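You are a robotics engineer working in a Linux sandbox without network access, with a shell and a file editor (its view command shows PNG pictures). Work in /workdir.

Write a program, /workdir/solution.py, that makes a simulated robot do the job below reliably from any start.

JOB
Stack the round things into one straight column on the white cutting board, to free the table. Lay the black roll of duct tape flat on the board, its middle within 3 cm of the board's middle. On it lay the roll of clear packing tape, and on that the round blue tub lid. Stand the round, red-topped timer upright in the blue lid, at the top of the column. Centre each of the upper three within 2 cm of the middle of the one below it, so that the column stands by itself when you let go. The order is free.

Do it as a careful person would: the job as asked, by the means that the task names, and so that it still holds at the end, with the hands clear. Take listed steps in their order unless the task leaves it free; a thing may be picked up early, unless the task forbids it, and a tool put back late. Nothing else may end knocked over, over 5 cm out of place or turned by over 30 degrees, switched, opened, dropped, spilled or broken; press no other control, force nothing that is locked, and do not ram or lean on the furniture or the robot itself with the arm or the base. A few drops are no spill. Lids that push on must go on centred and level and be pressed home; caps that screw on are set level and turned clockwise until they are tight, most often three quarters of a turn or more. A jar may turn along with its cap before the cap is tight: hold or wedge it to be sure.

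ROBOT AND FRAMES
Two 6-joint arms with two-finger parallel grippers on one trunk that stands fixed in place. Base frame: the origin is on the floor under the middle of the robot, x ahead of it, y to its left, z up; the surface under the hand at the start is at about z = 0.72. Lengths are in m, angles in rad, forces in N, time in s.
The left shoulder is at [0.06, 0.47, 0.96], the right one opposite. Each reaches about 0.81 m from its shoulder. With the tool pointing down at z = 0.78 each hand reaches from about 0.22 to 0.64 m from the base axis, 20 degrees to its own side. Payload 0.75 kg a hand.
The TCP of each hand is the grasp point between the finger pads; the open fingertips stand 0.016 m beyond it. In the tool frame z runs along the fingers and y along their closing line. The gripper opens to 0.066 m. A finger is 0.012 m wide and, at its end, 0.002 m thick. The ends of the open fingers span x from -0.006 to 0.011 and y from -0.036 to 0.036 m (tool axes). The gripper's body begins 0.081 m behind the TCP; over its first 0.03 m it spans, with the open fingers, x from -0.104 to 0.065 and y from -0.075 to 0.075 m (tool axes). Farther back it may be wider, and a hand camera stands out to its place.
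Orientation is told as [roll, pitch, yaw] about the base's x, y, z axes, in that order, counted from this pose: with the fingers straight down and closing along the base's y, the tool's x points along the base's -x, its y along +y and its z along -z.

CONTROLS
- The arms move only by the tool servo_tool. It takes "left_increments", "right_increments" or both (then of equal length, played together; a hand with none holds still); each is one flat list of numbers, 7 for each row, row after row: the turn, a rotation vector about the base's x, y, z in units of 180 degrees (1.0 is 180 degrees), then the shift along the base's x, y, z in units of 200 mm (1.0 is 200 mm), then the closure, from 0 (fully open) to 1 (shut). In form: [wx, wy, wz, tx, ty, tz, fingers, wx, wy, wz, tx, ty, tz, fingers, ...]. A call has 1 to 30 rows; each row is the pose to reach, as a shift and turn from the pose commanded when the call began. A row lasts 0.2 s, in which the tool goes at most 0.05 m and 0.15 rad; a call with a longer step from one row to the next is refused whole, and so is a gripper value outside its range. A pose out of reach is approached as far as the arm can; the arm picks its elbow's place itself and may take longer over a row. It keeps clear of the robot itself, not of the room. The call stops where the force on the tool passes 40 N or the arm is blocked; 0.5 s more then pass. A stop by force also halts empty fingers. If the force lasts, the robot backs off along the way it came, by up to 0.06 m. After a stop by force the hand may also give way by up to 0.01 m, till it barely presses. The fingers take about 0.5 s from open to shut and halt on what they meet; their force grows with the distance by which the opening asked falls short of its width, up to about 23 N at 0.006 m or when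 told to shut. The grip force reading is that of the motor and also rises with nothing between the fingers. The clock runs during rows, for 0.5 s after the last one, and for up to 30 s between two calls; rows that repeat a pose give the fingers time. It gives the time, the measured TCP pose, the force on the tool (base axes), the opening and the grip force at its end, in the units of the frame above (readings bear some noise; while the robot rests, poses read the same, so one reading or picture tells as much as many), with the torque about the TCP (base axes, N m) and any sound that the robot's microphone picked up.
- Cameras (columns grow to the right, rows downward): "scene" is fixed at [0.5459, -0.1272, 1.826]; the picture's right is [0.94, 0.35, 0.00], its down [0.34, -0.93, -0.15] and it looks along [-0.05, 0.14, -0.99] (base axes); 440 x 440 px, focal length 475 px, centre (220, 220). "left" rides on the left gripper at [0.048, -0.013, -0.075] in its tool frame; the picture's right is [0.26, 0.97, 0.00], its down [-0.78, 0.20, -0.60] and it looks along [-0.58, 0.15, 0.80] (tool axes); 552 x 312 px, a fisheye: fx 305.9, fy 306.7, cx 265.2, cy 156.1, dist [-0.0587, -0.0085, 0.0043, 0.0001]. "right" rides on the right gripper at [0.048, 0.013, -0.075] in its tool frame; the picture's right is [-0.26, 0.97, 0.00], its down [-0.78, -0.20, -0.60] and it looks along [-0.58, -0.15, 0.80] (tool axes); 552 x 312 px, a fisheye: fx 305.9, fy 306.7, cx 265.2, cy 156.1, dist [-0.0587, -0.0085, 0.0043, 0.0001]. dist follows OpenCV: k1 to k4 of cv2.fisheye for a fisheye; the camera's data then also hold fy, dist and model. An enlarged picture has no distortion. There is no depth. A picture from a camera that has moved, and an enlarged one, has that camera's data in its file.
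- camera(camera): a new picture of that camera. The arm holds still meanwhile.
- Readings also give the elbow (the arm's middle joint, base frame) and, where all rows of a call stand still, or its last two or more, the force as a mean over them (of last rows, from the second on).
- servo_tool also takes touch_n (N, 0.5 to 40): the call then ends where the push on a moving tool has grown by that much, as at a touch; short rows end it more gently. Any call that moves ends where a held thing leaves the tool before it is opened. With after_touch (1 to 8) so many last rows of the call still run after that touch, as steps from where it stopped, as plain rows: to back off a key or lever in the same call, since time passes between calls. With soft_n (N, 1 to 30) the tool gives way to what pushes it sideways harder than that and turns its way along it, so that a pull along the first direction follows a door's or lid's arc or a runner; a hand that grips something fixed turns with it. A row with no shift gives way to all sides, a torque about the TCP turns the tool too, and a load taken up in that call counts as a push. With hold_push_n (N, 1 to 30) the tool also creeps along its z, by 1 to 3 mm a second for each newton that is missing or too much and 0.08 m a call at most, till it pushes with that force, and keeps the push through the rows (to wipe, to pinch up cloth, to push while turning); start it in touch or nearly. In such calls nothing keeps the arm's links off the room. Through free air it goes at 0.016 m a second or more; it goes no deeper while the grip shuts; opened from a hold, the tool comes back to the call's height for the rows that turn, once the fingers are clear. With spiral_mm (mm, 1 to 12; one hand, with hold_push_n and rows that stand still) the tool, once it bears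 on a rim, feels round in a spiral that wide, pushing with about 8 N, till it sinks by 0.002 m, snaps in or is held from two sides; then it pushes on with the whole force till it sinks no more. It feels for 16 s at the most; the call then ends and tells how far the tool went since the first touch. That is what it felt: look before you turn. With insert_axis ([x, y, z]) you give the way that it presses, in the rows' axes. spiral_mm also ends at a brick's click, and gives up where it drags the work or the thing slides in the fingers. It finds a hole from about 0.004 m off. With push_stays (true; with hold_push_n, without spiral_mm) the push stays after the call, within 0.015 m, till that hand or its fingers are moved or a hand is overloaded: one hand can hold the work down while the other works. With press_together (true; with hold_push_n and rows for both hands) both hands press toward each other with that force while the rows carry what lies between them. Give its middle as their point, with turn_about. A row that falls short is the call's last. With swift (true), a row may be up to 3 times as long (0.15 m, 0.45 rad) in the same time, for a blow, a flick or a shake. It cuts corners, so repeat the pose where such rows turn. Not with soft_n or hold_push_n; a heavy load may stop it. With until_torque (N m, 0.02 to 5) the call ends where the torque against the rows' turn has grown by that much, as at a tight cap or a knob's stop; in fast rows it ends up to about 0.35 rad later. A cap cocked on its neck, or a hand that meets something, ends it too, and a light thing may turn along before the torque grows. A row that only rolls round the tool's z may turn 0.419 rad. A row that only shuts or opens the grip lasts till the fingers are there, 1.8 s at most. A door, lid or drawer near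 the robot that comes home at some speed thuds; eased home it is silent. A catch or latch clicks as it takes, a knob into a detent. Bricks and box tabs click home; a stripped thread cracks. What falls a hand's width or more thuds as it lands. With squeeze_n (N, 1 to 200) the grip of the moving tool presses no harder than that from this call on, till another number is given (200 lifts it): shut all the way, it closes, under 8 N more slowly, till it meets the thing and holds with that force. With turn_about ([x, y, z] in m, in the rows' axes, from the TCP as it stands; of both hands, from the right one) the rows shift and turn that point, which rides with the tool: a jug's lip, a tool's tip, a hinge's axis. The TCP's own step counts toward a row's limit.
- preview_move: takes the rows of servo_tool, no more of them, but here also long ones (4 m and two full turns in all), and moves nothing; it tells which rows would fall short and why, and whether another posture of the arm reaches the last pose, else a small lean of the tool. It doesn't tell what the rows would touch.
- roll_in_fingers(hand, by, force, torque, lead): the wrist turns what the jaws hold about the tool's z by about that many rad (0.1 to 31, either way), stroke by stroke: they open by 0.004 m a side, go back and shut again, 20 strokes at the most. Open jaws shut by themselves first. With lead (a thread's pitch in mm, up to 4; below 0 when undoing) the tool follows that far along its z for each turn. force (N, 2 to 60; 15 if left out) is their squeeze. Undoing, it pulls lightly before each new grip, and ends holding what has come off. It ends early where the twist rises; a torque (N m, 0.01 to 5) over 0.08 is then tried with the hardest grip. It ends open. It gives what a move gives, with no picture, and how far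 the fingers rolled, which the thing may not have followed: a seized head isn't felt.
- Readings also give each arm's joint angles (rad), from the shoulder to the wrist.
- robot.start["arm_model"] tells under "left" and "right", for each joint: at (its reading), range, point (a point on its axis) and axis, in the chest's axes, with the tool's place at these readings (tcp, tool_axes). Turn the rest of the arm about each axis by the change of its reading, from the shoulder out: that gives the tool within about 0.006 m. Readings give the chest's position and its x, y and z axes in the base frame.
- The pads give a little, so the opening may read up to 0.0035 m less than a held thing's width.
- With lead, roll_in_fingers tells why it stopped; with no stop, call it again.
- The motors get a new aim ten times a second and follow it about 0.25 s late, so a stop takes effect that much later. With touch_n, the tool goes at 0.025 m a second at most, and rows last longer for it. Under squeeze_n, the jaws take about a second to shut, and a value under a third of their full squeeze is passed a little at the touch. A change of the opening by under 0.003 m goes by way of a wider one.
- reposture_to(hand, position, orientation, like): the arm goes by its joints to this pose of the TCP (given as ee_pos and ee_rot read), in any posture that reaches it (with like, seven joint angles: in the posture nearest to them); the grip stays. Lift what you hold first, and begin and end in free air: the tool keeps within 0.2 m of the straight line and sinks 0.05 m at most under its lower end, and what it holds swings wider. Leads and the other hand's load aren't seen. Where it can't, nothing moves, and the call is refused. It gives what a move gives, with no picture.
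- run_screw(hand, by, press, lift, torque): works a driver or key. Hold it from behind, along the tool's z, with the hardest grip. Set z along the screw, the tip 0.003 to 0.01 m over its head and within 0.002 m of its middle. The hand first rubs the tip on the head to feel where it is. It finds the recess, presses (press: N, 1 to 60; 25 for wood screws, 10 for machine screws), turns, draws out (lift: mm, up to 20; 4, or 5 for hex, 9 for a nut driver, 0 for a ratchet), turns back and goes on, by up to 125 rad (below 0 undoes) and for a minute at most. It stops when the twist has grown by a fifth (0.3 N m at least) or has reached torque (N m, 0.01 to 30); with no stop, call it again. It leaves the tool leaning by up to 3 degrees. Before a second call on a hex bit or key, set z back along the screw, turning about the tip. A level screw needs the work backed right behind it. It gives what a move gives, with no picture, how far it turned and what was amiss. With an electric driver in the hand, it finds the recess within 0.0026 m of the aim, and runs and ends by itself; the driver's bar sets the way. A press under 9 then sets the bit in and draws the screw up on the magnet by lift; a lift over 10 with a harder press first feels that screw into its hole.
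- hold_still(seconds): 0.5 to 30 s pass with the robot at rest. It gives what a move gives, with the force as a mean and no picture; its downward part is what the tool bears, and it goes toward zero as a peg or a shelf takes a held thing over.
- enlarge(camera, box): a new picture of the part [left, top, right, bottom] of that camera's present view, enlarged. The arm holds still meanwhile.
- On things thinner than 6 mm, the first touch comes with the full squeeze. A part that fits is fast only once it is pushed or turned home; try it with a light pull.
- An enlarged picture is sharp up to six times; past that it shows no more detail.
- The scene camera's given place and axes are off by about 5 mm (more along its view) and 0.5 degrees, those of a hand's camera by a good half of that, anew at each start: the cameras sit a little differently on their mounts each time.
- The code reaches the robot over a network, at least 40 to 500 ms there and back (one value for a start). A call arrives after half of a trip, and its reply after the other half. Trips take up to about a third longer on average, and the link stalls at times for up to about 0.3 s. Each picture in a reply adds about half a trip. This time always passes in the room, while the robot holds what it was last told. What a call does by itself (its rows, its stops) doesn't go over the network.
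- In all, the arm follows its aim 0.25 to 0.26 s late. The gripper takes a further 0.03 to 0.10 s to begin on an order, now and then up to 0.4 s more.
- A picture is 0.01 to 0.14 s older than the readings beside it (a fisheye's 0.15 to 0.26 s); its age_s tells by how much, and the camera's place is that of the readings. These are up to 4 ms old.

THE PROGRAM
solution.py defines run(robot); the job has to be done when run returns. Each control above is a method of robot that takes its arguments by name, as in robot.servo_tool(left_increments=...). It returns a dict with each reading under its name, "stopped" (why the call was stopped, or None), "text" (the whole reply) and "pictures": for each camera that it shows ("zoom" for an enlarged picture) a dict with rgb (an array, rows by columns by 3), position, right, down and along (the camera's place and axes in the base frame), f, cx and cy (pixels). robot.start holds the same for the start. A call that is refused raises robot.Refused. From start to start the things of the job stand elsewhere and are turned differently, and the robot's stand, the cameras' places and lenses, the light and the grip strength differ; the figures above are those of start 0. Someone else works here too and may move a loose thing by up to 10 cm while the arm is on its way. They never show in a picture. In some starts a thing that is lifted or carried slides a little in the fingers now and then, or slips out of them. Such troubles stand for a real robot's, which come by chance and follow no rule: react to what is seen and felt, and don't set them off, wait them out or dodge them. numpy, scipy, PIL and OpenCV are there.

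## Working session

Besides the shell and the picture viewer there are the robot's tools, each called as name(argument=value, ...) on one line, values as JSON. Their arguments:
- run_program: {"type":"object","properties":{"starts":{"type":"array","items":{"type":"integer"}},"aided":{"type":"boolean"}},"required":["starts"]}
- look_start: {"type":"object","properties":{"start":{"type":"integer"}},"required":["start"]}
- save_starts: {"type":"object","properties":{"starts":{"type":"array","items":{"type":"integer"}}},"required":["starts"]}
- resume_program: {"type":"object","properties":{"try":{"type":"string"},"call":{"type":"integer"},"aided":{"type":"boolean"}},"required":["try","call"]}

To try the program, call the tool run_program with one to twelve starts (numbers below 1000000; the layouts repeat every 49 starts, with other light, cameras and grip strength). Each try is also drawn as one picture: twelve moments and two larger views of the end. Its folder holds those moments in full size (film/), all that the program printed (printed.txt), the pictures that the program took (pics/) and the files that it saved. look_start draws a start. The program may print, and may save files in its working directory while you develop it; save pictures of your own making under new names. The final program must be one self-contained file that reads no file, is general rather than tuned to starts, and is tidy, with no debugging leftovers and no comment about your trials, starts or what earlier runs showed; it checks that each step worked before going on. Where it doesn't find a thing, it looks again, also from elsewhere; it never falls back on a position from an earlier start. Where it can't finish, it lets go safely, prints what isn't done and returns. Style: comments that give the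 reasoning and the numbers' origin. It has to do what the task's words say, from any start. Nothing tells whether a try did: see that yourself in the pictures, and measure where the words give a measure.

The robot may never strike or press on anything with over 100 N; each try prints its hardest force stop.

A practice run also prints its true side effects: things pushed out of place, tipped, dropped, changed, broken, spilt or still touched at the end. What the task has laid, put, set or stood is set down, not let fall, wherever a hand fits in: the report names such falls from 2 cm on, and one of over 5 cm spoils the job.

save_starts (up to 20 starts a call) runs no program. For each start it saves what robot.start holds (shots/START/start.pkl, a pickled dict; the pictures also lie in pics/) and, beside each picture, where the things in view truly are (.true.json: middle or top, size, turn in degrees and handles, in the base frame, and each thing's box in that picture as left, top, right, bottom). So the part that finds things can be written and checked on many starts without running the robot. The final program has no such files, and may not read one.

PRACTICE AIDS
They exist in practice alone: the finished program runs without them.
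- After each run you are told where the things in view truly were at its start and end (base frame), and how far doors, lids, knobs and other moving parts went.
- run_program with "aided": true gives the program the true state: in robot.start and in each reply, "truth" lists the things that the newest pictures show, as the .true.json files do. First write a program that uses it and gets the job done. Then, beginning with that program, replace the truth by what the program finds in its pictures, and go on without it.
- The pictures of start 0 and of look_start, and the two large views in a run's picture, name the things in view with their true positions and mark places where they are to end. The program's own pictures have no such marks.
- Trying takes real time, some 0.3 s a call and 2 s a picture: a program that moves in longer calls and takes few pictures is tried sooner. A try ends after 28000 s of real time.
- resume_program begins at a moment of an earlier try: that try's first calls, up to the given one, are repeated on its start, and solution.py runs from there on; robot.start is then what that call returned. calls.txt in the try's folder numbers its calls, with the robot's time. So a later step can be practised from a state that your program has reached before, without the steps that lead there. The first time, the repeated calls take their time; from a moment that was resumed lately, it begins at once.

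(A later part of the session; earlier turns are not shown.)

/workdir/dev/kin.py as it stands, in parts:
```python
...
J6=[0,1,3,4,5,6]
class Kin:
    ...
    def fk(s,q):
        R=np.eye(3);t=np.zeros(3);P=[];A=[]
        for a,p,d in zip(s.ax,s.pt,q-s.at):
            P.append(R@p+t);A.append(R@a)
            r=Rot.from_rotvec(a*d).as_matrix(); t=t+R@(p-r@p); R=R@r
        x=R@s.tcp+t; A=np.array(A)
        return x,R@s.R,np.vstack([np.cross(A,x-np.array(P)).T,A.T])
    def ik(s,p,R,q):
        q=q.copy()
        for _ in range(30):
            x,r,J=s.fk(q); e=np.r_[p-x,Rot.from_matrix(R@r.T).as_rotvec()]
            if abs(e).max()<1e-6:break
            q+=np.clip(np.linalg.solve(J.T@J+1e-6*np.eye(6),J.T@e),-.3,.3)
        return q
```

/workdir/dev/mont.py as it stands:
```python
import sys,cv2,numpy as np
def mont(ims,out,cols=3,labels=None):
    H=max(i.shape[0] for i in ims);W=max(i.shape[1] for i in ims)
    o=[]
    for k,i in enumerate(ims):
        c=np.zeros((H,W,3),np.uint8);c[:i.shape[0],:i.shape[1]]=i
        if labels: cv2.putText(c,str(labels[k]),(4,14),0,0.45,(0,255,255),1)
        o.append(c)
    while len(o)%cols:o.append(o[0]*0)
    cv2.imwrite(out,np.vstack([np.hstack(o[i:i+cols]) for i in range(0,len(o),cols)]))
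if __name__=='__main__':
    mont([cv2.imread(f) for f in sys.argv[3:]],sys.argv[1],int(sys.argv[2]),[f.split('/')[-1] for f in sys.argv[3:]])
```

run_program(starts=[2,3,6,9,10,13,18,19], aided=true)

```text
start 2: the program ran to its end; ended at 92 s after 71 calls; force stops 0; side effects: none; picture: runs/006_start2/film.png
truly, at the start (base frame, m): duct tape middle [0.675, 0.358, 0.744], turned 157.0 degrees; cutting board top [0.529, -0.075, 0.731], turned -88.0 degrees; packing tape roll middle [0.492, 0.235, 0.744], turned -102.0 degrees; tub lid middle [0.723, -0.336, 0.729], turned 100.0 degrees; kitchen timer middle [0.491, -0.306, 0.737], turned 41.0 degrees; cutting board middle [0.529, -0.075, 0.726], turned -88.0 degrees; timer dial middle [0.491, -0.306, 0.768], turned to 0.0 degrees (shut 0.0, open 355.0); steel ruler middle [0.506, 0.132, 0.721], turned -180.0 degrees; pencil middle [0.48, -0.415, 0.724], turned 7.0 degrees
truly, at the end (base frame, m): duct tape middle [0.675, 0.358, 0.744], turned 157.0 degrees; cutting board top [0.529, -0.075, 0.731], turned -88.0 degrees; packing tape roll middle [0.492, 0.235, 0.744], turned -102.0 degrees; tub lid middle [0.632, -0.328, 0.729], turned 96.0 degrees; kitchen timer middle [0.491, -0.306, 0.737], turned 41.0 degrees; timer dial middle [0.491, -0.306, 0.768], turned to 0.0 degrees (shut 0.0, open 355.0); loose tape end middle [0.545, 0.283, 0.744], turned to 0.0 degrees (shut -12.0, open 100.0); steel ruler middle [0.506, 0.132, 0.721], turned -180.0 degrees; pencil middle [0.48, -0.415, 0.724], turned 7.0 degrees; tape machine cover middle [0.413, -0.555, 0.799], turned to -0.0 degrees (shut 0.0, open 105.0); tape machine middle [0.458, -0.555, 0.76], turned -90.0 degrees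; cardboard strip middle [0.625, -0.435, 0.722], turned 3.0 degrees; tape machine lever middle [0.468, -0.645, 0.833], turned to -0.0 degrees (shut 0.0, open 65.0); cutting board middle [0.529, -0.075, 0.726], turned -88.0 degrees; tape strip middle [0.644, 0.472, 0.72], turned -110.0 degrees; end of the front tape strip middle [0.654, 0.5, 0.72], turned to -0.1 degrees (shut 0.0, open 150.0)
truly, parts that move: timer dial turns from 0 (shut) to 355 (open) degrees: 0 at the start, 0 to 0 on the way, 0 at the end; tape machine lever turns from 0 (shut) to 65 (open) degrees: -0 at the start, -0 to -0 on the way, -0 at the end; glue gun switch slides from 0 (shut) to 7 (open) mm: 0 at the start, 0 to 0 on the way, 0 at the end; glue stick in the gun slides from 0 (shut) to 55 (open) mm: 0 at the start, 0 to 0 on the way, 0 at the end; tape machine cover turns from 0 (shut) to 105 (open) degrees: -0 at the start, -0 to -0 on the way, -0 at the end; glue gun trigger turns from 0 (shut) to 20 (open) degrees: -0 at the start, -0 to -0 on the way, -0 at the end; loose tape end turns from -12 (shut) to 100 (open) degrees: 0 at the start, 0 to 0 on the way, 0 at the end; end of the front tape strip turns from 0 (shut) to 150 (open) degrees: -0.1 at the start, -0.1 to -0.1 on the way, -0.1 at the end
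left [0.27 0.7  1.  ] err [-0.1  0.7  0.1] after [-0.1  0.7  0.1]
right [ 0.27 -0.7   1.  ] err [-0.3  1.1  5.3] after [ 0.5 -0.2  0.2]
left [0.5945 0.3467 0.95  ] err [ 0.2222  0.7957 -9.2   ] after [-1.3778  1.2957 -1.1   ]
left [0.5945 0.3467 0.8422] err [-3.6778  0.2957  5.2071] after [ 0.0222 -0.0043 -1.0929]
left [0.6545 0.4036 0.8   ] err [-0.7455  0.0994 -3.1   ] after [-0.4455  0.3994 -1.5   ]
left [0.6545 0.4036 0.93  ] err [ 6.3545 -0.6006 -0.6   ] after [-1.2455 -0.3006 -0.6   ]
left [0.4206 0.2739 0.95  ] err [ 1.7073  1.0102 16.3   ] after [-0.7927 -0.2898 -1.    ]
left [0.4206 0.2739 0.8422] err [-3.1927  1.9102  1.1071] after [ 1.3073  0.6102 -0.7929]
left [0.4563 0.2032 0.8   ] err [0.817  2.7888 0.4   ] after [ 0.517   0.0888 -0.5   ]
left [0.4563 0.2032 0.93  ] err [ 3.317  -1.6112 -3.5   ] after [-1.483   0.2888 -0.4   ]
right [ 0.6444 -0.3569  0.95  ] err [ -1.1178  -3.0133 -10.7   ] after [ 0.0822 -0.2133 -3.4   ]
right [ 0.6444 -0.3569  0.8122] err [-2.1178  0.2867  9.6071] after [ 0.2822 -1.6133  0.0071]
right [ 0.687  -0.2897  0.77  ] err [-0.8602  0.8043 -2.    ] after [-0.6602  0.7043 -1.6   ]
right [ 0.687  -0.2897  0.93  ] err [  5.1398   0.7043 -10.5   ] after [-0.4602  1.1043  0.7   ]
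right [ 0.4417 -0.3307  0.95  ] err [ 0.494   0.6962 18.2   ] after [-3.106  -1.0038 -4.    ]
right [ 0.4417 -0.3307  0.8783] err [-0.806  -0.7038 -1.9691] after [ 0.894   0.1962 -0.9691]
right [ 0.4418 -0.3306  0.807 ] err [-1.6261 -1.864   1.1   ] after [-0.6261  0.536   0.    ]
right [ 0.4418 -0.3306  0.757 ] err [-0.3261 -0.764  -1.4   ] after [-0.3261 -0.764  -1.4   ]
right [ 0.4418 -0.3306  0.93  ] err [ 0.8739  0.436  -5.4   ] after [0.7739 0.336  1.9   ]

start 3: the program crashed; ended at 35 s after 22 calls; force stops 0; side effects: none; picture: runs/006_start3/film.png
truly, at the start (base frame, m): duct tape middle [0.696, 0.288, 0.744], turned 23.0 degrees; cutting board top [0.518, -0.048, 0.731], turned -88.0 degrees; packing tape roll middle [0.373, 0.262, 0.744], turned -38.0 degrees; tub lid middle [0.684, -0.336, 0.729], turned 166.0 degrees; kitchen timer middle [0.481, -0.346, 0.737], turned -136.0 degrees; cutting board middle [0.518, -0.048, 0.726], turned -88.0 degrees; timer dial middle [0.481, -0.346, 0.768], turned to 0.0 degrees (shut 0.0, open 355.0); loose tape end middle [0.352, 0.33, 0.744], turned to 0.0 degrees (shut -12.0, open 100.0); steel ruler middle [0.495, 0.158, 0.721], turned -179.0 degrees; pencil middle [0.43, -0.465, 0.724], turned 7.0 degrees
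truly, at the end (base frame, m): duct tape middle [0.696, 0.288, 0.744], turned 23.0 degrees; cutting board top [0.518, -0.048, 0.731], turned -88.0 degrees; packing tape roll middle [0.373, 0.262, 0.744], turned -38.0 degrees; tub lid middle [0.684, -0.336, 0.729], turned 166.0 degrees; kitchen timer middle [0.481, -0.346, 0.737], turned -136.0 degrees; tape machine lever middle [0.418, -0.695, 0.833], turned to -0.0 degrees (shut 0.0, open 65.0); tape machine cover middle [0.363, -0.605, 0.799], turned to -0.0 degrees (shut 0.0, open 105.0); glue gun switch middle [0.412, -0.828, 0.83], slid to 0.0 (shut 0.0, open 0.007); glue stick in the gun middle [0.383, -0.877, 0.825], slid to 0.0 (shut 0.0, open 0.055); hot glue gun middle [0.428, -0.8, 0.774], turned 60.0 degrees; tape machine middle [0.408, -0.605, 0.76], turned -90.0 degrees; glue gun trigger middle [0.422, -0.81, 0.763], turned to -0.0 degrees (shut 0.0, open 20.0); steel ruler middle [0.495, 0.158, 0.721], turned -179.0 degrees; pencil middle [0.43, -0.465, 0.724], turned 7.0 degrees; tape strip middle [0.594, 0.423, 0.72], turned -110.0 degrees; bend of the front tape strip middle [0.6, 0.438, 0.72], turned to -0.2 degrees (shut 0.0, open 100.0)
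truly, parts that move: timer dial turns from 0 (shut) to 355 (open) degrees: 0 at the start, 0 to 0 on the way, 0 at the end; loose tape end turns from -12 (shut) to 100 (open) degrees: 0 at the start, 0 to 0 on the way, 0 at the end; tape machine lever turns from 0 (shut) to 65 (open) degrees: -0 at the start, -0 to -0 on the way, -0 at the end; tape machine cover turns from 0 (shut) to 105 (open) degrees: -0 at the start, -0 to -0 on the way, -0 at the end; glue gun trigger turns from 0 (shut) to 20 (open) degrees: -0 at the start, -0 to -0 on the way, -0 at the end; end of the front tape strip turns from 0 (shut) to 150 (open) degrees: -0.1 at the start, -0.1 to -0.1 on the way, -0.1 at the end; bend of the front tape strip turns from 0 (shut) to 100 (open) degrees: -0.2 at the start, -0.2 to -0.2 on the way, -0.2 at the end; end of the middle tape strip turns from 0 (shut) to 150 (open) degrees: -24 at the start, -24 to -24 on the way, -24 at the end
left [0.27 0.7  1.  ] err [-1.7  0.5  0.9] after [-1.7  0.5  0.9]
right [ 0.27 -0.7   1.  ] err [-1.   0.7  4.1] after [-0.4  0.   0.9]
left [0.615  0.2955 0.95  ] err [-1.6317  2.0468 -9.9   ] after [0.6683 0.1468 0.    ]
left [0.615  0.2955 0.8422] err [-2.7317  0.1468  0.5071] after [-0.3317  1.3468 -1.2929]
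left [0.6797 0.3377 0.8   ] err [-0.578   0.3946 -2.8   ] after [ 0.822   0.4946 -1.1   ]
left [0.6797 0.3377 0.93  ] err [ 3.822  -1.7054 -6.3   ] after [-1.778   0.0946 -1.7   ]
Traceback (most recent call last):
  File "solution.py", line 275, in run
    go(a,F._replace(point=at_height(F.point,0.95)),0.18); go(a,F); shot(a.name,'far '+n)
    ~~^^^^^^^^^^^^^^^^^^^^^^^^^^^^^^^^^^^^^^^^^^^^^^^^^^
  File "solution.py", line 260, in go
    a.follow([P],v); e=a.point-a.within_reach(P).point; a.settle(P,0.002); print(a.name,P.point,'err',e*1000,'after',(a.point-a.within_reach(P).point)*1000)
                                                        ~~~~~~~~^^^^^^^^^
  File "solution.py", line 239, in settle
    raise Trouble(f"the {self.name} hand stopped {miss * 1000:.0f} mm short of its aim")
<run_path>.Trouble: the left hand stopped 22 mm short of its aim

start 6: the program ran to its end; ended at 93 s after 75 calls; force stops 0; side effects: none; picture: runs/006_start6/film.png
truly, at the start (base frame, m): duct tape middle [0.596, 0.325, 0.744], turned 106.0 degrees; cutting board top [0.549, -0.001, 0.731], turned -85.0 degrees; packing tape roll middle [0.428, 0.37, 0.744], turned 68.0 degrees; tub lid middle [0.678, -0.274, 0.729], turned 98.0 degrees; kitchen timer middle [0.469, -0.231, 0.737], turned 73.0 degrees; loose tape end middle [0.369, 0.331, 0.744], turned to 0.0 degrees (shut -12.0, open 100.0); timer dial middle [0.469, -0.231, 0.768], turned to 0.0 degrees (shut 0.0, open 355.0); cutting board middle [0.549, -0.001, 0.726], turned -85.0 degrees; steel ruler middle [0.501, 0.208, 0.721], turned -180.0 degrees
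truly, at the end (base frame, m): duct tape middle [0.596, 0.325, 0.744], turned 106.0 degrees; cutting board top [0.549, -0.001, 0.731], turned -85.0 degrees; packing tape roll middle [0.428, 0.37, 0.744], turned 68.0 degrees; tub lid middle [0.678, -0.274, 0.729], turned 98.0 degrees; kitchen timer middle [0.469, -0.231, 0.737], turned 73.0 degrees; timer dial middle [0.469, -0.231, 0.768], turned to 0.0 degrees (shut 0.0, open 355.0); loose tape end middle [0.369, 0.331, 0.744], turned to 0.0 degrees (shut -12.0, open 100.0); pencil middle [0.43, -0.415, 0.724], turned 7.0 degrees; tape strip middle [0.594, 0.472, 0.72], turned -110.0 degrees; end of the front tape strip middle [0.604, 0.5, 0.72], turned to -0.1 degrees (shut 0.0, open 150.0); steel ruler middle [0.501, 0.208, 0.721], turned -180.0 degrees; cardboard strip middle [0.575, -0.435, 0.722], turned 3.0 degrees; tape machine cover middle [0.363, -0.555, 0.799], turned to -0.0 degrees (shut 0.0, open 105.0); cutting board middle [0.549, -0.001, 0.726], turned -85.0 degrees; tape machine middle [0.408, -0.555, 0.76], turned -90.0 degrees; tape machine lever middle [0.418, -0.645, 0.833], turned to -0.0 degrees (shut 0.0, open 65.0)
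truly, parts that move: loose tape end turns from -12 (shut) to 100 (open) degrees: 0 at the start, 0 to 0 on the way, 0 at the end; timer dial turns from 0 (shut) to 355 (open) degrees: 0 at the start, 0 to 0 on the way, 0 at the end; tape machine lever turns from 0 (shut) to 65 (open) degrees: -0 at the start, -0 to -0 on the way, -0 at the end; glue gun switch slides from 0 (shut) to 7 (open) mm: 0 at the start, 0 to 0 on the way, 0 at the end; glue stick in the gun slides from 0 (shut) to 55 (open) mm: 0 at the start, 0 to 0 on the way, 0 at the end; tape machine cover turns from 0 (shut) to 105 (open) degrees: -0 at the start, -0 to -0 on the way, -0 at the end; glue gun trigger turns from 0 (shut) to 20 (open) degrees: -0 at the start, -0 to -0 on the way, -0 at the end; end of the front tape strip turns from 0 (shut) to 150 (open) degrees: -0.1 at the start, -0.1 to -0.1 on the way, -0.1 at the end
left [0.27 0.7  1.  ] err [-1.2 -1.9 -0.2] after [-1.  -0.2 -0.7]
right [ 0.27 -0.7   1.  ] err [-1.6  1.7  6.4] after [ 1.  -1.2  0. ]
left [0.5256 0.3649 0.95  ] err [-3.1564  2.4217 -6.1   ] after [ 0.5436 -0.0783 -0.7   ]
left [0.5256 0.3649 0.8426] err [-2.4564 -0.3783 -2.7884] after [-0.6564  0.1217 -0.4884]
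left [0.608  0.3733 0.8   ] err [-0.6327  0.9541 -2.9   ] after [-1.0327 -0.6459 -2.6   ]
left [0.608  0.3733 0.93  ] err [ 4.4673 -0.2459  0.7   ] after [-0.8327 -1.0459 -1.1   ]
left [0.3668 0.3651 0.95  ] err [ 1.027   1.7602 13.    ] after [ 0.327  -0.2398 -0.4   ]
left [0.3668 0.3651 0.8593] err [-1.273   0.3602 -0.2435] after [-1.273   0.3602 -0.2435]
left [0.4193 0.4144 0.8   ] err [-3.7642 -0.8481 -1.    ] after [ 1.4358 -0.5481 -0.1   ]
left [0.4193 0.4144 0.93  ] err [ 3.6358 -0.0481  0.    ] after [ 0.4358 -0.0481  1.1   ]
right [ 0.5967 -0.2724  0.95  ] err [  0.0944  -3.4272 -10.5   ] after [-0.2056  1.3728 -0.3   ]
right [ 0.5967 -0.2724  0.8122] err [-2.8056 -1.8272  9.5071] after [ 0.4944  0.2728 -0.1929]
right [ 0.6561 -0.3276  0.77  ] err [-0.1181  0.1728 -2.4   ] after [-1.4181 -0.8272 -3.4   ]
right [ 0.6561 -0.3276  0.93  ] err [ 3.1819  0.7728 -5.5   ] after [ 0.0819 -0.1272  0.9   ]
right [ 0.4245 -0.2473  0.95  ] err [ 0.3192  2.1953 12.7   ] after [ 0.7192 -1.3047  1.1   ]
right [ 0.4245 -0.2473  0.8823] err [-2.3808 -0.1047 -0.1403] after [ 1.4192  1.1953 -0.1403]
right [ 0.4174 -0.2499  0.807 ] err [-2.0511 -0.9951  0.9   ] after [-0.4511 -0.1951  0.    ]
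right [ 0.4174 -0.2499  0.757 ] err [-3.7511 -0.4951 -0.9   ] after [0.4489 1.1049 0.    ]
right [ 0.4174 -0.2499  0.93  ] err [ 2.8489  0.1049 -4.8   ] after [-0.1511  0.6049  1.1   ]

start 9: the program crashed; ended at 35 s after 24 calls; force stops 0; side effects: none; picture: runs/006_start9/film.png
truly, at the start (base frame, m): duct tape middle [0.754, 0.347, 0.744], turned -147.0 degrees; cutting board top [0.529, -0.029, 0.731], turned -88.0 degrees; packing tape roll middle [0.37, 0.319, 0.744], turned 87.0 degrees; tub lid middle [0.683, -0.277, 0.729], turned -162.0 degrees; kitchen timer middle [0.544, -0.245, 0.737], turned 94.0 degrees; cutting board middle [0.529, -0.029, 0.726], turned -88.0 degrees; timer dial middle [0.544, -0.245, 0.768], turned to 0.0 degrees (shut 0.0, open 355.0); loose tape end middle [0.326, 0.263, 0.744], turned to 0.0 degrees (shut -12.0, open 100.0); steel ruler middle [0.506, 0.178, 0.721], turned -180.0 degrees; pencil middle [0.48, -0.415, 0.724], turned 7.0 degrees
truly, at the end (base frame, m): duct tape middle [0.754, 0.347, 0.744], turned -147.0 degrees; cutting board top [0.529, -0.029, 0.731], turned -88.0 degrees; packing tape roll middle [0.37, 0.319, 0.744], turned 87.0 degrees; tub lid middle [0.683, -0.277, 0.729], turned -162.0 degrees; kitchen timer middle [0.544, -0.245, 0.737], turned 94.0 degrees; tape machine lever middle [0.468, -0.645, 0.833], turned to -0.0 degrees (shut 0.0, open 65.0); glue gun switch middle [0.461, -0.778, 0.83], slid to 0.0 (shut 0.0, open 0.007); glue stick in the gun middle [0.433, -0.827, 0.825], slid to 0.0 (shut 0.0, open 0.055); tape machine cover middle [0.413, -0.555, 0.799], turned to -0.0 degrees (shut 0.0, open 105.0); hot glue gun middle [0.478, -0.75,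 0.774], turned 60.0 degrees; glue gun trigger middle [0.472, -0.76, 0.763], turned to -0.0 degrees (shut 0.0, open 20.0); tape machine middle [0.458, -0.555, 0.76], turned -90.0 degrees; steel ruler middle [0.506, 0.178, 0.721], turned -180.0 degrees; hot glue gun plug middle [0.46, -1.028, 0.86], turned 180.0 degrees; hot glue gun cord middle [0.457, -0.95, 0.744]; five-cornered cardboard offcut middle [0.555, -0.866, 0.722], turned -78.0 degrees
truly, parts that move: timer dial turns from 0 (shut) to 355 (open) degrees: 0 at the start, 0 to 0 on the way, 0 at the end; loose tape end turns from -12 (shut) to 100 (open) degrees: 0 at the start, 0 to 0 on the way, 0 at the end; tape machine lever turns from 0 (shut) to 65 (open) degrees: -0 at the start, -0 to -0 on the way, -0 at the end; glue gun switch slides from 0 (shut) to 7 (open) mm: 0 at the start, 0 to 0 on the way, 0 at the end; glue stick in the gun slides from 0 (shut) to 55 (open) mm: 0 at the start, 0 to 0 on the way, 0 at the end; tape machine cover turns from 0 (shut) to 105 (open) degrees: -0 at the start, -0 to -0 on the way, -0 at the end; end of the front tape strip turns from 0 (shut) to 150 (open) degrees: -0.1 at the start, -0.1 to -0.1 on the way, -0.1 at the end; end of the middle tape strip turns from 0 (shut) to 150 (open) degrees: -24 at the start, -24 to -24 on the way, -24 at the end
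left [0.27 0.7  1.  ] err [-0.9 -1.5  2.1] after [0.3 0.1 0.6]
right [ 0.27 -0.7   1.  ] err [0.8 0.3 2.2] after [-0.8  0.  -0.9]
left [0.6747 0.3292 0.95  ] err [ -2.0712   3.1429 -11.    ] after [ 0.2288 -0.2571  0.2   ]
left [0.6747 0.3292 0.8422] err [-2.2712 -0.6571  2.9071] after [ 0.8288 -0.8571 -0.5929]
left [0.7107 0.3865 0.8   ] err [ 0.6186  1.8442 -2.1   ] after [ 0.0186  1.2442 -1.3   ]
left [0.7107 0.3865 0.93  ] err [ 2.0186 -1.6558 -6.4   ] after [0.7186 0.4442 0.2   ]
Traceback (most recent call last):
  File "solution.py", line 275, in run
    go(a,F._replace(point=at_height(F.point,0.95)),0.18); go(a,F); shot(a.name,'far '+n)
    ~~^^^^^^^^^^^^^^^^^^^^^^^^^^^^^^^^^^^^^^^^^^^^^^^^^^
  File "solution.py", line 260, in go
    a.follow([P],v); e=a.point-a.within_reach(P).point; a.settle(P,0.002); print(a.name,P.point,'err',e*1000,'after',(a.point-a.within_reach(P).point)*1000)
                                                        ~~~~~~~~^^^^^^^^^
  File "solution.py", line 239, in settle
    raise Trouble(f"the {self.name} hand stopped {miss * 1000:.0f} mm short of its aim")
<run_path>.Trouble: the left hand stopped 23 mm short of its aim

start 10: the program crashed; ended at 31 s after 24 calls; force stops 1, the hardest at 40 N; side effects: none; picture: runs/006_start10/film.png
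truly, at the start (base frame, m): duct tape middle [0.712, 0.342, 0.744], turned 85.0 degrees; cutting board top [0.512, -0.087, 0.731], turned 89.0 degrees; packing tape roll middle [0.355, 0.252, 0.744], turned -66.0 degrees; tub lid middle [0.554, -0.325, 0.729], turned 100.0 degrees; kitchen timer middle [0.313, -0.32, 0.737], turned -166.0 degrees; cutting board middle [0.512, -0.087, 0.726], turned 89.0 degrees; loose tape end middle [0.369, 0.322, 0.744], turned to -0.0 degrees (shut -12.0, open 100.0); timer dial middle [0.313, -0.32, 0.768], turned to 0.0 degrees (shut 0.0, open 355.0); steel ruler middle [0.456, 0.152, 0.721], turned -180.0 degrees; tape strip middle [0.594, 0.372, 0.72], turned -110.0 degrees; end of the front tape strip middle [0.604, 0.4, 0.72], turned to -0.1 degrees (shut 0.0, open 150.0)
truly, at the end (base frame, m): duct tape middle [0.712, 0.342, 0.744], turned 85.0 degrees; cutting board top [0.512, -0.087, 0.731], turned 89.0 degrees; packing tape roll middle [0.355, 0.252, 0.744], turned -66.0 degrees; tub lid middle [0.554, -0.325, 0.729], turned 100.0 degrees; kitchen timer middle [0.313, -0.32, 0.737], turned -166.0 degrees; tape machine cover middle [0.363, -0.655, 0.799], turned to -0.0 degrees (shut 0.0, open 105.0); tape machine lever middle [0.418, -0.745, 0.833], turned to -0.0 degrees (shut 0.0, open 65.0); tape strip middle [0.594, 0.372, 0.72], turned -110.0 degrees; three-cornered cardboard offcut middle [0.845, 0.22, 0.722], turned -82.0 degrees; bend of the front tape strip middle [0.6, 0.388, 0.72], turned to -0.2 degrees (shut 0.0, open 100.0); end of the front tape strip middle [0.604, 0.4, 0.72], turned to -0.1 degrees (shut 0.0, open 150.0); glue gun switch middle [0.411, -0.878, 0.83], slid to 0.0 (shut 0.0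, open 0.007); tape strip middle [0.876, 0.37, 0.72], turned -93.0 degrees; tape machine middle [0.408, -0.655, 0.76], turned -90.0 degrees; glue stick in the gun middle [0.383, -0.927, 0.825], slid to 0.0 (shut 0.0, open 0.055); hot glue gun middle [0.428, -0.85, 0.774], turned 60.0 degrees
truly, parts that move: loose tape end turns from -12 (shut) to 100 (open) degrees: -0 at the start, -0 to -0 on the way, -0 at the end; timer dial turns from 0 (shut) to 355 (open) degrees: 0 at the start, 0 to 0 on the way, 0 at the end; end of the front tape strip turns from 0 (shut) to 150 (open) degrees: -0.1 at the start, -0.1 to -0.1 on the way, -0.1 at the end; tape machine cover turns from 0 (shut) to 105 (open) degrees: -0 at the start, -0 to -0 on the way, -0 at the end; tape machine lever turns from 0 (shut) to 65 (open) degrees: -0 at the start, -0 to -0 on the way, -0 at the end; glue gun switch slides from 0 (shut) to 7 (open) mm: 0 at the start, 0 to 0 on the way, 0 at the end; glue gun trigger turns from 0 (shut) to 20 (open) degrees: -0 at the start, -0 to -0 on the way, -0 at the end; bend of the front tape strip turns from 0 (shut) to 100 (open) degrees: -0.2 at the start, -0.2 to -0.2 on the way, -0.2 at the end
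left [0.27 0.7  1.  ] err [-1.7  0.1  1.4] after [-0.7  0.7  0.4]
right [ 0.27 -0.7   1.  ] err [-1.1  2.6  3.6] after [0.2 0.1 1.1]
left [0.6315 0.3303 0.95  ] err [-1.4424  1.4469 -9.5   ] after [ 0.5576 -0.2531 -5.    ]
left [0.6315 0.3303 0.8422] err [-3.6424  0.0469  8.7071] after [1.2576 0.5469 0.0071]
left [0.6995 0.2917 0.8   ] err [-0.7485  1.6268 -3.8   ] after [ 0.3515  0.0268 -2.2   ]
Traceback (most recent call last):
  File "solution.py", line 280, in run
    go(a,N._replace(point=at_height(N.point,0.93)),0.15)
    ~~^^^^^^^^^^^^^^^^^^^^^^^^^^^^^^^^^^^^^^^^^^^^^^^^^^
  File "solution.py", line 260, in go
    a.follow([P],v); e=a.point-a.within_reach(P).point; a.settle(P,0.002); print(a.name,P.point,'err',e*1000,'after',(a.point-a.within_reach(P).point)*1000)
                                                        ~~~~~~~~^^^^^^^^^
  File "solution.py", line 240, in settle
    self.play([pose])
    ~~~~~~~~~^^^^^^^^
  File "solution.py", line 208, in play
    self.send([np.r_[(Rotation.from_rotvec(r[:3]) * undo).as_rotvec(), r[3:] - done[3:]] for r in batch])
    ~~~~~~~~~^^^^^^^^^^^^^^^^^^^^^^^^^^^^^^^^^^^^^^^^^^^^^^^^^^^^^^^^^^^^^^^^^^^^^^^^^^^^^^^^^^^^^^^^^^^^
  File "solution.py", line 186, in send
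    raise Trouble(reply["stopped"])
<run_path>.Trouble: stopped in row 2 (left hand): the force on the tool passed its limit at 40 N (the readings are from after the stop); the commanded pose is now the measured one

start 13: the program crashed; ended at 78 s after 52 calls; force stops 0; side effects: none; picture: runs/006_start13/film.png
truly, at the start (base frame, m): duct tape middle [0.657, 0.17, 0.744], turned 166.0 degrees; cutting board top [0.584, -0.131, 0.731], turned -88.0 degrees; packing tape roll middle [0.563, 0.326, 0.744], turned -90.0 degrees; tub lid middle [0.638, -0.382, 0.729], turned 103.0 degrees; kitchen timer middle [0.361, -0.408, 0.737], turned 90.0 degrees; steel ruler middle [0.456, 0.06, 0.721], turned -179.0 degrees; cutting board middle [0.584, -0.131, 0.726], turned -88.0 degrees; timer dial middle [0.361, -0.408, 0.768], turned to 0.0 degrees (shut 0.0, open 355.0)
truly, at the end (base frame, m): duct tape middle [0.657, 0.17, 0.744], turned 166.0 degrees; cutting board top [0.584, -0.131, 0.731], turned -88.0 degrees; packing tape roll middle [0.563, 0.326, 0.744], turned -90.0 degrees; tub lid middle [0.638, -0.382, 0.729], turned 103.0 degrees; kitchen timer middle [0.361, -0.408, 0.737], turned 90.0 degrees; loose tape end middle [0.604, 0.384, 0.744], turned to 0.0 degrees (shut -12.0, open 100.0); timer dial middle [0.361, -0.408, 0.768], turned to 0.0 degrees (shut 0.0, open 355.0); tape strip middle [0.594, 0.423, 0.72], turned -110.0 degrees; end of the front tape strip middle [0.604, 0.451, 0.72], turned to -0.1 degrees (shut 0.0, open 150.0); tape machine cover middle [0.363, -0.605, 0.799], turned to -0.0 degrees (shut 0.0, open 105.0); pencil middle [0.43, -0.465, 0.724], turned 7.0 degrees; tape machine middle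 [0.408, -0.605, 0.76], turned -90.0 degrees; tape machine lever middle [0.418, -0.695, 0.833], turned to -0.0 degrees (shut 0.0, open 65.0); tape strip middle [0.812, 0.421, 0.72], turned -86.0 degrees; end of the middle tape strip middle [0.809, 0.464, 0.712], turned to -24.0 degrees (shut 0.0, open 150.0); three-cornered cardboard offcut middle [0.845, 0.27, 0.722], turned -82.0 degrees
truly, parts that move: timer dial turns from 0 (shut) to 355 (open) degrees: 0 at the start, 0 to 0 on the way, 0 at the end; tape machine lever turns from 0 (shut) to 65 (open) degrees: -0 at the start, -0 to -0 on the way, -0 at the end; tape machine cover turns from 0 (shut) to 105 (open) degrees: -0 at the start, -0 to -0 on the way, -0 at the end; glue gun switch slides from 0 (shut) to 7 (open) mm: 0 at the start, 0 to 0 on the way, 0 at the end; glue stick in the gun slides from 0 (shut) to 55 (open) mm: 0 at the start, 0 to 0 on the way, 0 at the end; glue gun trigger turns from 0 (shut) to 20 (open) degrees: -0 at the start, -0 to -0 on the way, -0 at the end; loose tape end turns from -12 (shut) to 100 (open) degrees: 0 at the start, 0 to 0 on the way, 0 at the end; bend of the middle tape strip turns from 0 (shut) to 100 (open) degrees: -1.9 at the start, -1.9 to -1.9 on the way, -1.9 at the end
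left [0.27 0.7  1.  ] err [-0.9 -1.5  2.9] after [-1.2 -0.7  0.5]
right [ 0.27 -0.7   1.  ] err [-1.3  1.5  1.5] after [-0.6 -0.9  0.3]
left [0.5924 0.2194 0.95  ] err [-0.819   0.6964 -9.8   ] after [-0.819  -0.3036 -1.4   ]
left [0.5924 0.2194 0.8422] err [-4.219   1.7964  5.9071] after [-0.919  -0.5036 -0.7929]
left [0.6115 0.1444 0.8   ] err [-0.39    1.1198 -3.6   ] after [-0.69    0.0198 -1.4   ]
left [0.6115 0.1444 0.93  ] err [ 4.81   -3.8802 -0.1   ] after [-0.39    1.3198 -0.9   ]
left [0.4914 0.3398 0.95  ] err [ 0.9433 -0.2756 13.1   ] after [ 0.2433 -0.2756 -0.3   ]
left [0.4914 0.3398 0.8504] err [-2.9567  1.6244 -1.7225] after [-1.0567  0.5244 -1.4225]
left [0.562 0.372 0.8  ] err [-3.3028  0.5839 -3.6   ] after [ 0.4972 -0.6161  0.2   ]
left [0.562 0.372 0.93 ] err [ 2.7972 -0.6161 -2.7   ] after [-0.9028 -0.0161 -1.4   ]
right [ 0.5801 -0.3786  0.95  ] err [-0.8281 -4.4087 -2.6   ] after [ 0.3719 -0.1087  0.4   ]
right [ 0.5801 -0.3786  0.8316] err [-2.7281  1.6913  1.3306] after [-0.9281  0.6913 -0.7694]
right [ 0.6309 -0.4357  0.77  ] err [-1.6581 -0.6271 -1.8   ] after [ 0.6419 -0.4271 -0.7   ]
right [ 0.6309 -0.4357  0.93  ] err [ 5.9419  0.6729 -8.5   ] after [-0.5581 -0.4271  1.    ]
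Traceback (most recent call last):
  File "solution.py", line 275, in run
    go(a,F._replace(point=at_height(F.point,0.95)),0.18); go(a,F); shot(a.name,'far '+n)
    ~~^^^^^^^^^^^^^^^^^^^^^^^^^^^^^^^^^^^^^^^^^^^^^^^^^^
  File "solution.py", line 260, in go
    a.follow([P],v); e=a.point-a.within_reach(P).point; a.settle(P,0.002); print(a.name,P.point,'err',e*1000,'after',(a.point-a.within_reach(P).point)*1000)
                                                        ~~~~~~~~^^^^^^^^^
  File "solution.py", line 239, in settle
    raise Trouble(f"the {self.name} hand stopped {miss * 1000:.0f} mm short of its aim")
<run_path>.Trouble: the right hand stopped 21 mm short of its aim

start 18: the program ran to its end; ended at 84 s after 65 calls; force stops 0; side effects: none; picture: runs/006_start18/film.png
truly, at the start (base frame, m): duct tape middle [0.616, 0.245, 0.744], turned 81.0 degrees; cutting board top [0.545, -0.149, 0.731], turned -97.0 degrees; packing tape roll middle [0.358, 0.144, 0.744], turned 161.0 degrees; tub lid middle [0.604, -0.444, 0.729], turned 14.0 degrees; kitchen timer middle [0.377, -0.474, 0.737], turned 115.0 degrees; loose tape end middle [0.4, 0.086, 0.744], turned to 0.0 degrees (shut -12.0, open 100.0); steel ruler middle [0.408, 0.058, 0.721], turned -180.0 degrees; cutting board middle [0.545, -0.149, 0.726], turned -97.0 degrees; timer dial middle [0.377, -0.474, 0.768], turned to 0.0 degrees (shut 0.0, open 355.0); tape strip middle [0.494, 0.323, 0.72], turned -110.0 degrees; end of the front tape strip middle [0.504, 0.351, 0.72], turned to -0.1 degrees (shut 0.0, open 150.0); three-cornered cardboard offcut middle [0.745, 0.17, 0.722], turned -82.0 degrees; pencil middle [0.33, -0.565, 0.724], turned 7.0 degrees
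truly, at the end (base frame, m): duct tape middle [0.616, 0.245, 0.744], turned 81.0 degrees; cutting board top [0.545, -0.149, 0.731], turned -97.0 degrees; packing tape roll middle [0.358, 0.144, 0.744], turned 161.0 degrees; tub lid middle [0.604, -0.444, 0.729], turned 14.0 degrees; kitchen timer middle [0.377, -0.474, 0.737], turned 115.0 degrees; timer dial middle [0.377, -0.474, 0.768], turned to 0.0 degrees (shut 0.0, open 355.0); loose tape end middle [0.4, 0.086, 0.744], turned to 0.0 degrees (shut -12.0, open 100.0); pencil middle [0.33, -0.565, 0.724], turned 7.0 degrees; steel ruler middle [0.408, 0.058, 0.721], turned -180.0 degrees; tape machine cover middle [0.263, -0.705, 0.799], turned to -0.0 degrees (shut 0.0, open 105.0); cardboard strip middle [0.475, -0.585, 0.722], turned 3.0 degrees; tape machine middle [0.308, -0.705, 0.76], turned -90.0 degrees; tape strip middle [0.494, 0.323, 0.72], turned -110.0 degrees; tape machine lever middle [0.318, -0.795, 0.833], turned to -0.0 degrees (shut 0.0, open 65.0); three-cornered cardboard offcut middle [0.745, 0.17, 0.722], turned -82.0 degrees; marker pen middle [0.515, -0.781, 0.729], turned -55.0 degrees
truly, parts that move: loose tape end turns from -12 (shut) to 100 (open) degrees: 0 at the start, 0 to 0 on the way, 0 at the end; timer dial turns from 0 (shut) to 355 (open) degrees: 0 at the start, 0 to 0 on the way, 0 at the end; end of the front tape strip turns from 0 (shut) to 150 (open) degrees: -0.1 at the start, -0.1 to -0.1 on the way, -0.1 at the end; tape machine lever turns from 0 (shut) to 65 (open) degrees: -0 at the start, -0 to -0 on the way, -0 at the end; tape machine cover turns from 0 (shut) to 105 (open) degrees: -0 at the start, -0 to -0 on the way, -0 at the end; glue gun trigger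 turns from 0 (shut) to 20 (open) degrees: -0 at the start, -0 to -0 on the way, -0 at the end; guest score wheel turns from 0 (shut) to 300 (open) degrees: 0 at the start, 0 to 0 on the way, 0 at the end; bend of the front tape strip turns from 0 (shut) to 100 (open) degrees: -0.2 at the start, -0.2 to -0.2 on the way, -0.2 at the end
left [0.27 0.7  1.  ] err [-0.8 -0.8  5.4] after [ 0.  -0.2 -1. ]
right [ 0.27 -0.7   1.  ] err [-0.1  1.5  1.7] after [-0.7  0.1  0.1]
left [0.5351 0.2527 0.95  ] err [-0.454   0.8077 -4.3   ] after [-0.054   0.9077 -1.8   ]
left [0.5351 0.2527 0.8422] err [-3.554   0.5077  2.8071] after [ 2.346  -1.3923  0.7071]
left [0.5948 0.1988 0.8   ] err [-1.2344  1.4049 -4.4   ] after [ 0.3656 -0.9951 -1.6   ]
left [0.5948 0.1988 0.93  ] err [ 5.4656 -2.4951 -5.1   ] after [-1.2344  0.6049  0.9   ]
left [0.3235 0.2167 0.95  ] err [ 0.3759  0.2567 16.8   ] after [ 0.1759 -0.0433 -0.4   ]
left [0.3235 0.2167 0.8431] err [-2.1241  1.8567  0.4279] after [ 0.8759  0.1567 -0.0721]
left [0.393  0.1751 0.8   ] err [-0.6447 -0.0294 -0.9   ] after [-0.6447 -0.0294 -0.9   ]
left [0.393  0.1751 0.93  ] err [ 2.7553 -1.1294 -2.9   ] after [0.5553 0.1706 1.3   ]
right [ 0.5227 -0.4429  0.95  ] err [-1.0971 -2.0189 -0.4   ] after [ 0.2029 -0.2189 -0.3   ]
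right [ 0.5227 -0.4429  0.8122] err [-3.5971 -0.2189 -0.1929] after [ 0.5029 -0.9189 -0.2929]
right [ 0.585  -0.3897  0.77  ] err [-0.4103 -0.3664 -3.3   ] after [-0.7103  0.7336 -1.5   ]
right [ 0.585  -0.3897  0.93  ] err [ 2.8897  1.3336 -1.6   ] after [-1.3103 -0.3664 -0.6   ]
right [ 0.3225 -0.4931  0.95  ] err [ 1.3244  1.3376 15.7   ] after [ 0.0244 -1.0624 -0.1   ]
right [ 0.3225 -0.4931  0.8767] err [-0.8756  0.5376 -1.0848] after [-0.8756  0.5376 -1.0848]
right [ 0.3251 -0.4922  0.807 ] err [-3.2039  0.9151 -2.6   ] after [-0.3039  0.1151  0.8   ]
right [ 0.3251 -0.4922  0.757 ] err [-1.7039  1.1151 -0.2   ] after [ 0.0961  0.4151 -0.9   ]
right [ 0.3251 -0.4922  0.93  ] err [-0.5039 -1.8849 -0.8   ] after [ 0.0961  0.2151 -0.3   ]

start 19: the program crashed; ended at 35 s after 26 calls; force stops 0; side effects: none; picture: runs/006_start19/film.png
truly, at the start (base frame, m): duct tape middle [0.688, 0.339, 0.744], turned -2.0 degrees; cutting board top [0.479, -0.008, 0.731], turned -88.0 degrees; packing tape roll middle [0.392, 0.391, 0.744], turned 19.0 degrees; tub lid middle [0.703, -0.301, 0.729], turned -150.0 degrees; kitchen timer middle [0.427, -0.341, 0.737], turned -99.0 degrees; cutting board middle [0.479, -0.008, 0.726], turned -88.0 degrees; timer dial middle [0.427, -0.341, 0.768], turned to 0.0 degrees (shut 0.0, open 355.0); loose tape end middle [0.324, 0.412, 0.744], turned to 0.0 degrees (shut -12.0, open 100.0); steel ruler middle [0.456, 0.199, 0.721], turned -179.0 degrees
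truly, at the end (base frame, m): duct tape middle [0.738, 0.283, 0.744], turned -4.0 degrees; cutting board top [0.479, -0.008, 0.731], turned -88.0 degrees; packing tape roll middle [0.392, 0.391, 0.744], turned 19.0 degrees; tub lid middle [0.703, -0.301, 0.729], turned -150.0 degrees; kitchen timer middle [0.427, -0.341, 0.737], turned -99.0 degrees; tape machine lever middle [0.418, -0.695, 0.833], turned to -0.0 degrees (shut 0.0, open 65.0); tape machine cover middle [0.363, -0.605, 0.799], turned to -0.0 degrees (shut 0.0, open 105.0); glue gun switch middle [0.412, -0.828, 0.83], slid to 0.0 (shut 0.0, open 0.007); glue stick in the gun middle [0.383, -0.877, 0.825], slid to 0.0 (shut 0.0, open 0.055); hot glue gun middle [0.428, -0.8, 0.774], turned 60.0 degrees; tape machine middle [0.408, -0.605, 0.76], turned -90.0 degrees; glue gun trigger middle [0.422, -0.81, 0.763], turned to -0.0 degrees (shut 0.0, open 20.0); steel ruler middle [0.456, 0.199, 0.721], turned -179.0 degrees; tape strip middle [0.594, 0.423, 0.72], turned -110.0 degrees; bend of the front tape strip middle [0.6, 0.438, 0.72], turned to -0.2 degrees (shut 0.0, open 100.0); end of the front tape strip middle [0.604, 0.451, 0.72], turned to -0.1 degrees (shut 0.0, open 150.0)
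truly, parts that move: timer dial turns from 0 (shut) to 355 (open) degrees: 0 at the start, 0 to 0 on the way, 0 at the end; loose tape end turns from -12 (shut) to 100 (open) degrees: 0 at the start, 0 to 0 on the way, 0 at the end; tape machine lever turns from 0 (shut) to 65 (open) degrees: -0 at the start, -0 to -0 on the way, -0 at the end; tape machine cover turns from 0 (shut) to 105 (open) degrees: -0 at the start, -0 to -0 on the way, -0 at the end; glue gun switch slides from 0 (shut) to 7 (open) mm: 0 at the start, 0 to 0 on the way, 0 at the end; glue stick in the gun slides from 0 (shut) to 55 (open) mm: 0 at the start, 0 to 0 on the way, 0 at the end; glue gun trigger turns from 0 (shut) to 20 (open) degrees: -0 at the start, -0 to -0 on the way, -0 at the end; end of the back tape strip turns from 0 (shut) to 150 (open) degrees: -23.9 at the start, -23.9 to -23.9 on the way, -23.9 at the end
left [0.27 0.7  1.  ] err [ 0.4 -0.6  0.5] after [ 0.4 -0.6  0.5]
right [ 0.27 -0.7   1.  ] err [-1.4 -0.5  1.8] after [-0.4  0.1 -0.6]
left [0.6076 0.3266 0.95  ] err [-1.3347  1.0629 -8.9   ] after [-0.7347 -1.3371  0.1   ]
left [0.6076 0.3266 0.8422] err [-2.7347  1.7629  5.3071] after [-0.6347 -0.1371 -0.7929]
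left [0.6812 0.2894 0.8   ] err [-2.4972  0.7111 -4.8   ] after [ 0.4028  0.1111 -0.6   ]
left [0.6812 0.2894 0.93  ] err [ 3.1152 -0.1002 -9.6   ] after [-0.1848 -0.1002  0.6   ]
Traceback (most recent call last):
  File "solution.py", line 275, in run
    go(a,F._replace(point=at_height(F.point,0.95)),0.18); go(a,F); shot(a.name,'far '+n)
    ~~^^^^^^^^^^^^^^^^^^^^^^^^^^^^^^^^^^^^^^^^^^^^^^^^^^
  File "solution.py", line 260, in go
    a.follow([P],v); e=a.point-a.within_reach(P).point; a.settle(P,0.002); print(a.name,P.point,'err',e*1000,'after',(a.point-a.within_reach(P).point)*1000)
                                                        ~~~~~~~~^^^^^^^^^
  File "solution.py", line 239, in settle
    raise Trouble(f"the {self.name} hand stopped {miss * 1000:.0f} mm short of its aim")
<run_path>.Trouble: the left hand stopped 22 mm short of its aim
```

```bash
cd /workdir; python3 - <<'E'
import pickle,sys,numpy as np
sys.path.insert(0,'dev')
from kin import *
from scipy.optimize import least_squares
np.set_printoptions(precision=4,suppress=True,linewidth=200)
for st in range(3):
  start,data=pickle.load(open(f'runs/005_start{st}/fr.pkl','rb'))
  for hi,h in enumerate(['left','right']):
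    k=Kin(start,h);rows=[];Y=[];qp=k.at;W=[]
    for i,(cmd,r) in enumerate(data):
        q=np.array(r[h+'_joint angles'])[J6]; qc=k.ik(*cmd[h],q); x,R,J=k.fk(q); Ji=np.linalg.inv(J); dq=q-qp;qp=q
        g=np.abs(J[2])  # lever of the TCP about each joint
        wrist=x-0.2*R[:,2]; rw=np.hypot(*(wrist-k.pt[1])[:2])
        for j in range(6):
            if abs(dq[j])<0.007 or i%7==6: continue
            a=np.zeros(6+6+5); a[:6]=-Ji[j]; s=np.sign(dq[j]); a[6+j]=s
            if j==1: a[12]=rw; a[13]=s*(rw-0.45)
            if j==2: a[14]=g[2]
            if j==4: a[15]=J[2,4]
            if j==1: a[16]=1
            rows.append(a);Y.append(qc[j]-q[j]);W.append(j)
    A,Y,W=np.array(rows),np.array(Y),np.array(W)
    c=least_squares(lambda c:np.r_[A@c-Y,c[16]*10],np.zeros(17),loss='soft_l1',f_scale=.002).x
    print(st,h,'off',c[:6],'f',c[6:12],'sag2/f2slope/sag4/sag6',c[12:16],'res',[round(float(np.std((A@c-Y)[W==j])),4) for j in range(6)])
E
```

```text
0 left off [-0.0002  0.0003  0.0061 -0.0081 -0.0122 -0.004 ] f [0.0028 0.0181 0.0097 0.0025 0.0043 0.002 ] sag2/f2slope/sag4/sag6 [-0.0412  0.0385 -0.0133  0.0204] res [0.0025, 0.0054, 0.005, 0.0078, 0.0031, 0.006]
0 right off [ 0.0025  0.0017  0.0086  0.018  -0.0099  0.0126] f [0.003  0.0181 0.0101 0.0037 0.0036 0.0046] sag2/f2slope/sag4/sag6 [-0.029  -0.0158 -0.0279  0.1399] res [0.0017, 0.0076, 0.0078, 0.007, 0.0097, 0.0055]
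1 left off [-0.0006 -0.0001 -0.0004 -0.0096 -0.0031 -0.003 ] f [0.0025 0.0171 0.0088 0.001  0.0028 0.0014] sag2/f2slope/sag4/sag6 [-0.0145  0.027  -0.0069  0.0637] res [0.0026, 0.0086, 0.0046, 0.0067, 0.0051, 0.0076]
1 right off [-0.0004 -0.0001  0.0051  0.014  -0.0041  0.0102] f [0.0025 0.0179 0.0089 0.0019 0.003  0.0034] sag2/f2slope/sag4/sag6 [-0.0323 -0.0126 -0.0166  0.0522] res [0.002, 0.0036, 0.0053, 0.0076, 0.0055, 0.0067]
2 left off [ 0.0012  0.0016  0.0037  0.0081 -0.0092  0.0096] f [0.0024 0.0176 0.0065 0.0021 0.0038 0.0044] sag2/f2slope/sag4/sag6 [-0.0324  0.0258 -0.0343 -0.0043] res [0.002, 0.0077, 0.0061, 0.0042, 0.0054, 0.0052]
2 right off [ 0.0035  0.0005  0.009   0.0133 -0.0167  0.0082] f [0.0023 0.0176 0.0086 0.0018 0.0021 0.004 ] sag2/f2slope/sag4/sag6 [-0.0219 -0.0228 -0.0378  0.0962] res [0.0026, 0.0107, 0.0066, 0.0068, 0.0069, 0.0058]
```

```bash
cd /workdir; python3 - <<'E'
import pickle,sys,numpy as np,cv2
sys.path.insert(0,'dev')
from mont import mont
ims=[];lab=[];ims2=[];lab2=[]
for st in [2,3,6,9,10,13,18,19]:
    start,L=pickle.load(open(f'runs/006_start{st}/survey.pkl','rb'))
    for t,r in L:
        p=list(r['pictures'].values())[0]
        if t=='zoom packing tape roll': ims.append(p['rgb'][:,:,::-1]);lab.append(st)
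        if t[:3] in('far','nea') and st in(6,18): ims2.append(cv2.resize(p['rgb'][:,:,::-1],None,fx=.75,fy=.75,interpolation=cv2.INTER_AREA));lab2.append(f'{st} {t}')
mont(ims,'dev/a.png',4,lab);mont(ims2,'dev/b.png',4,lab2)
E
```

```text
(no output)
```

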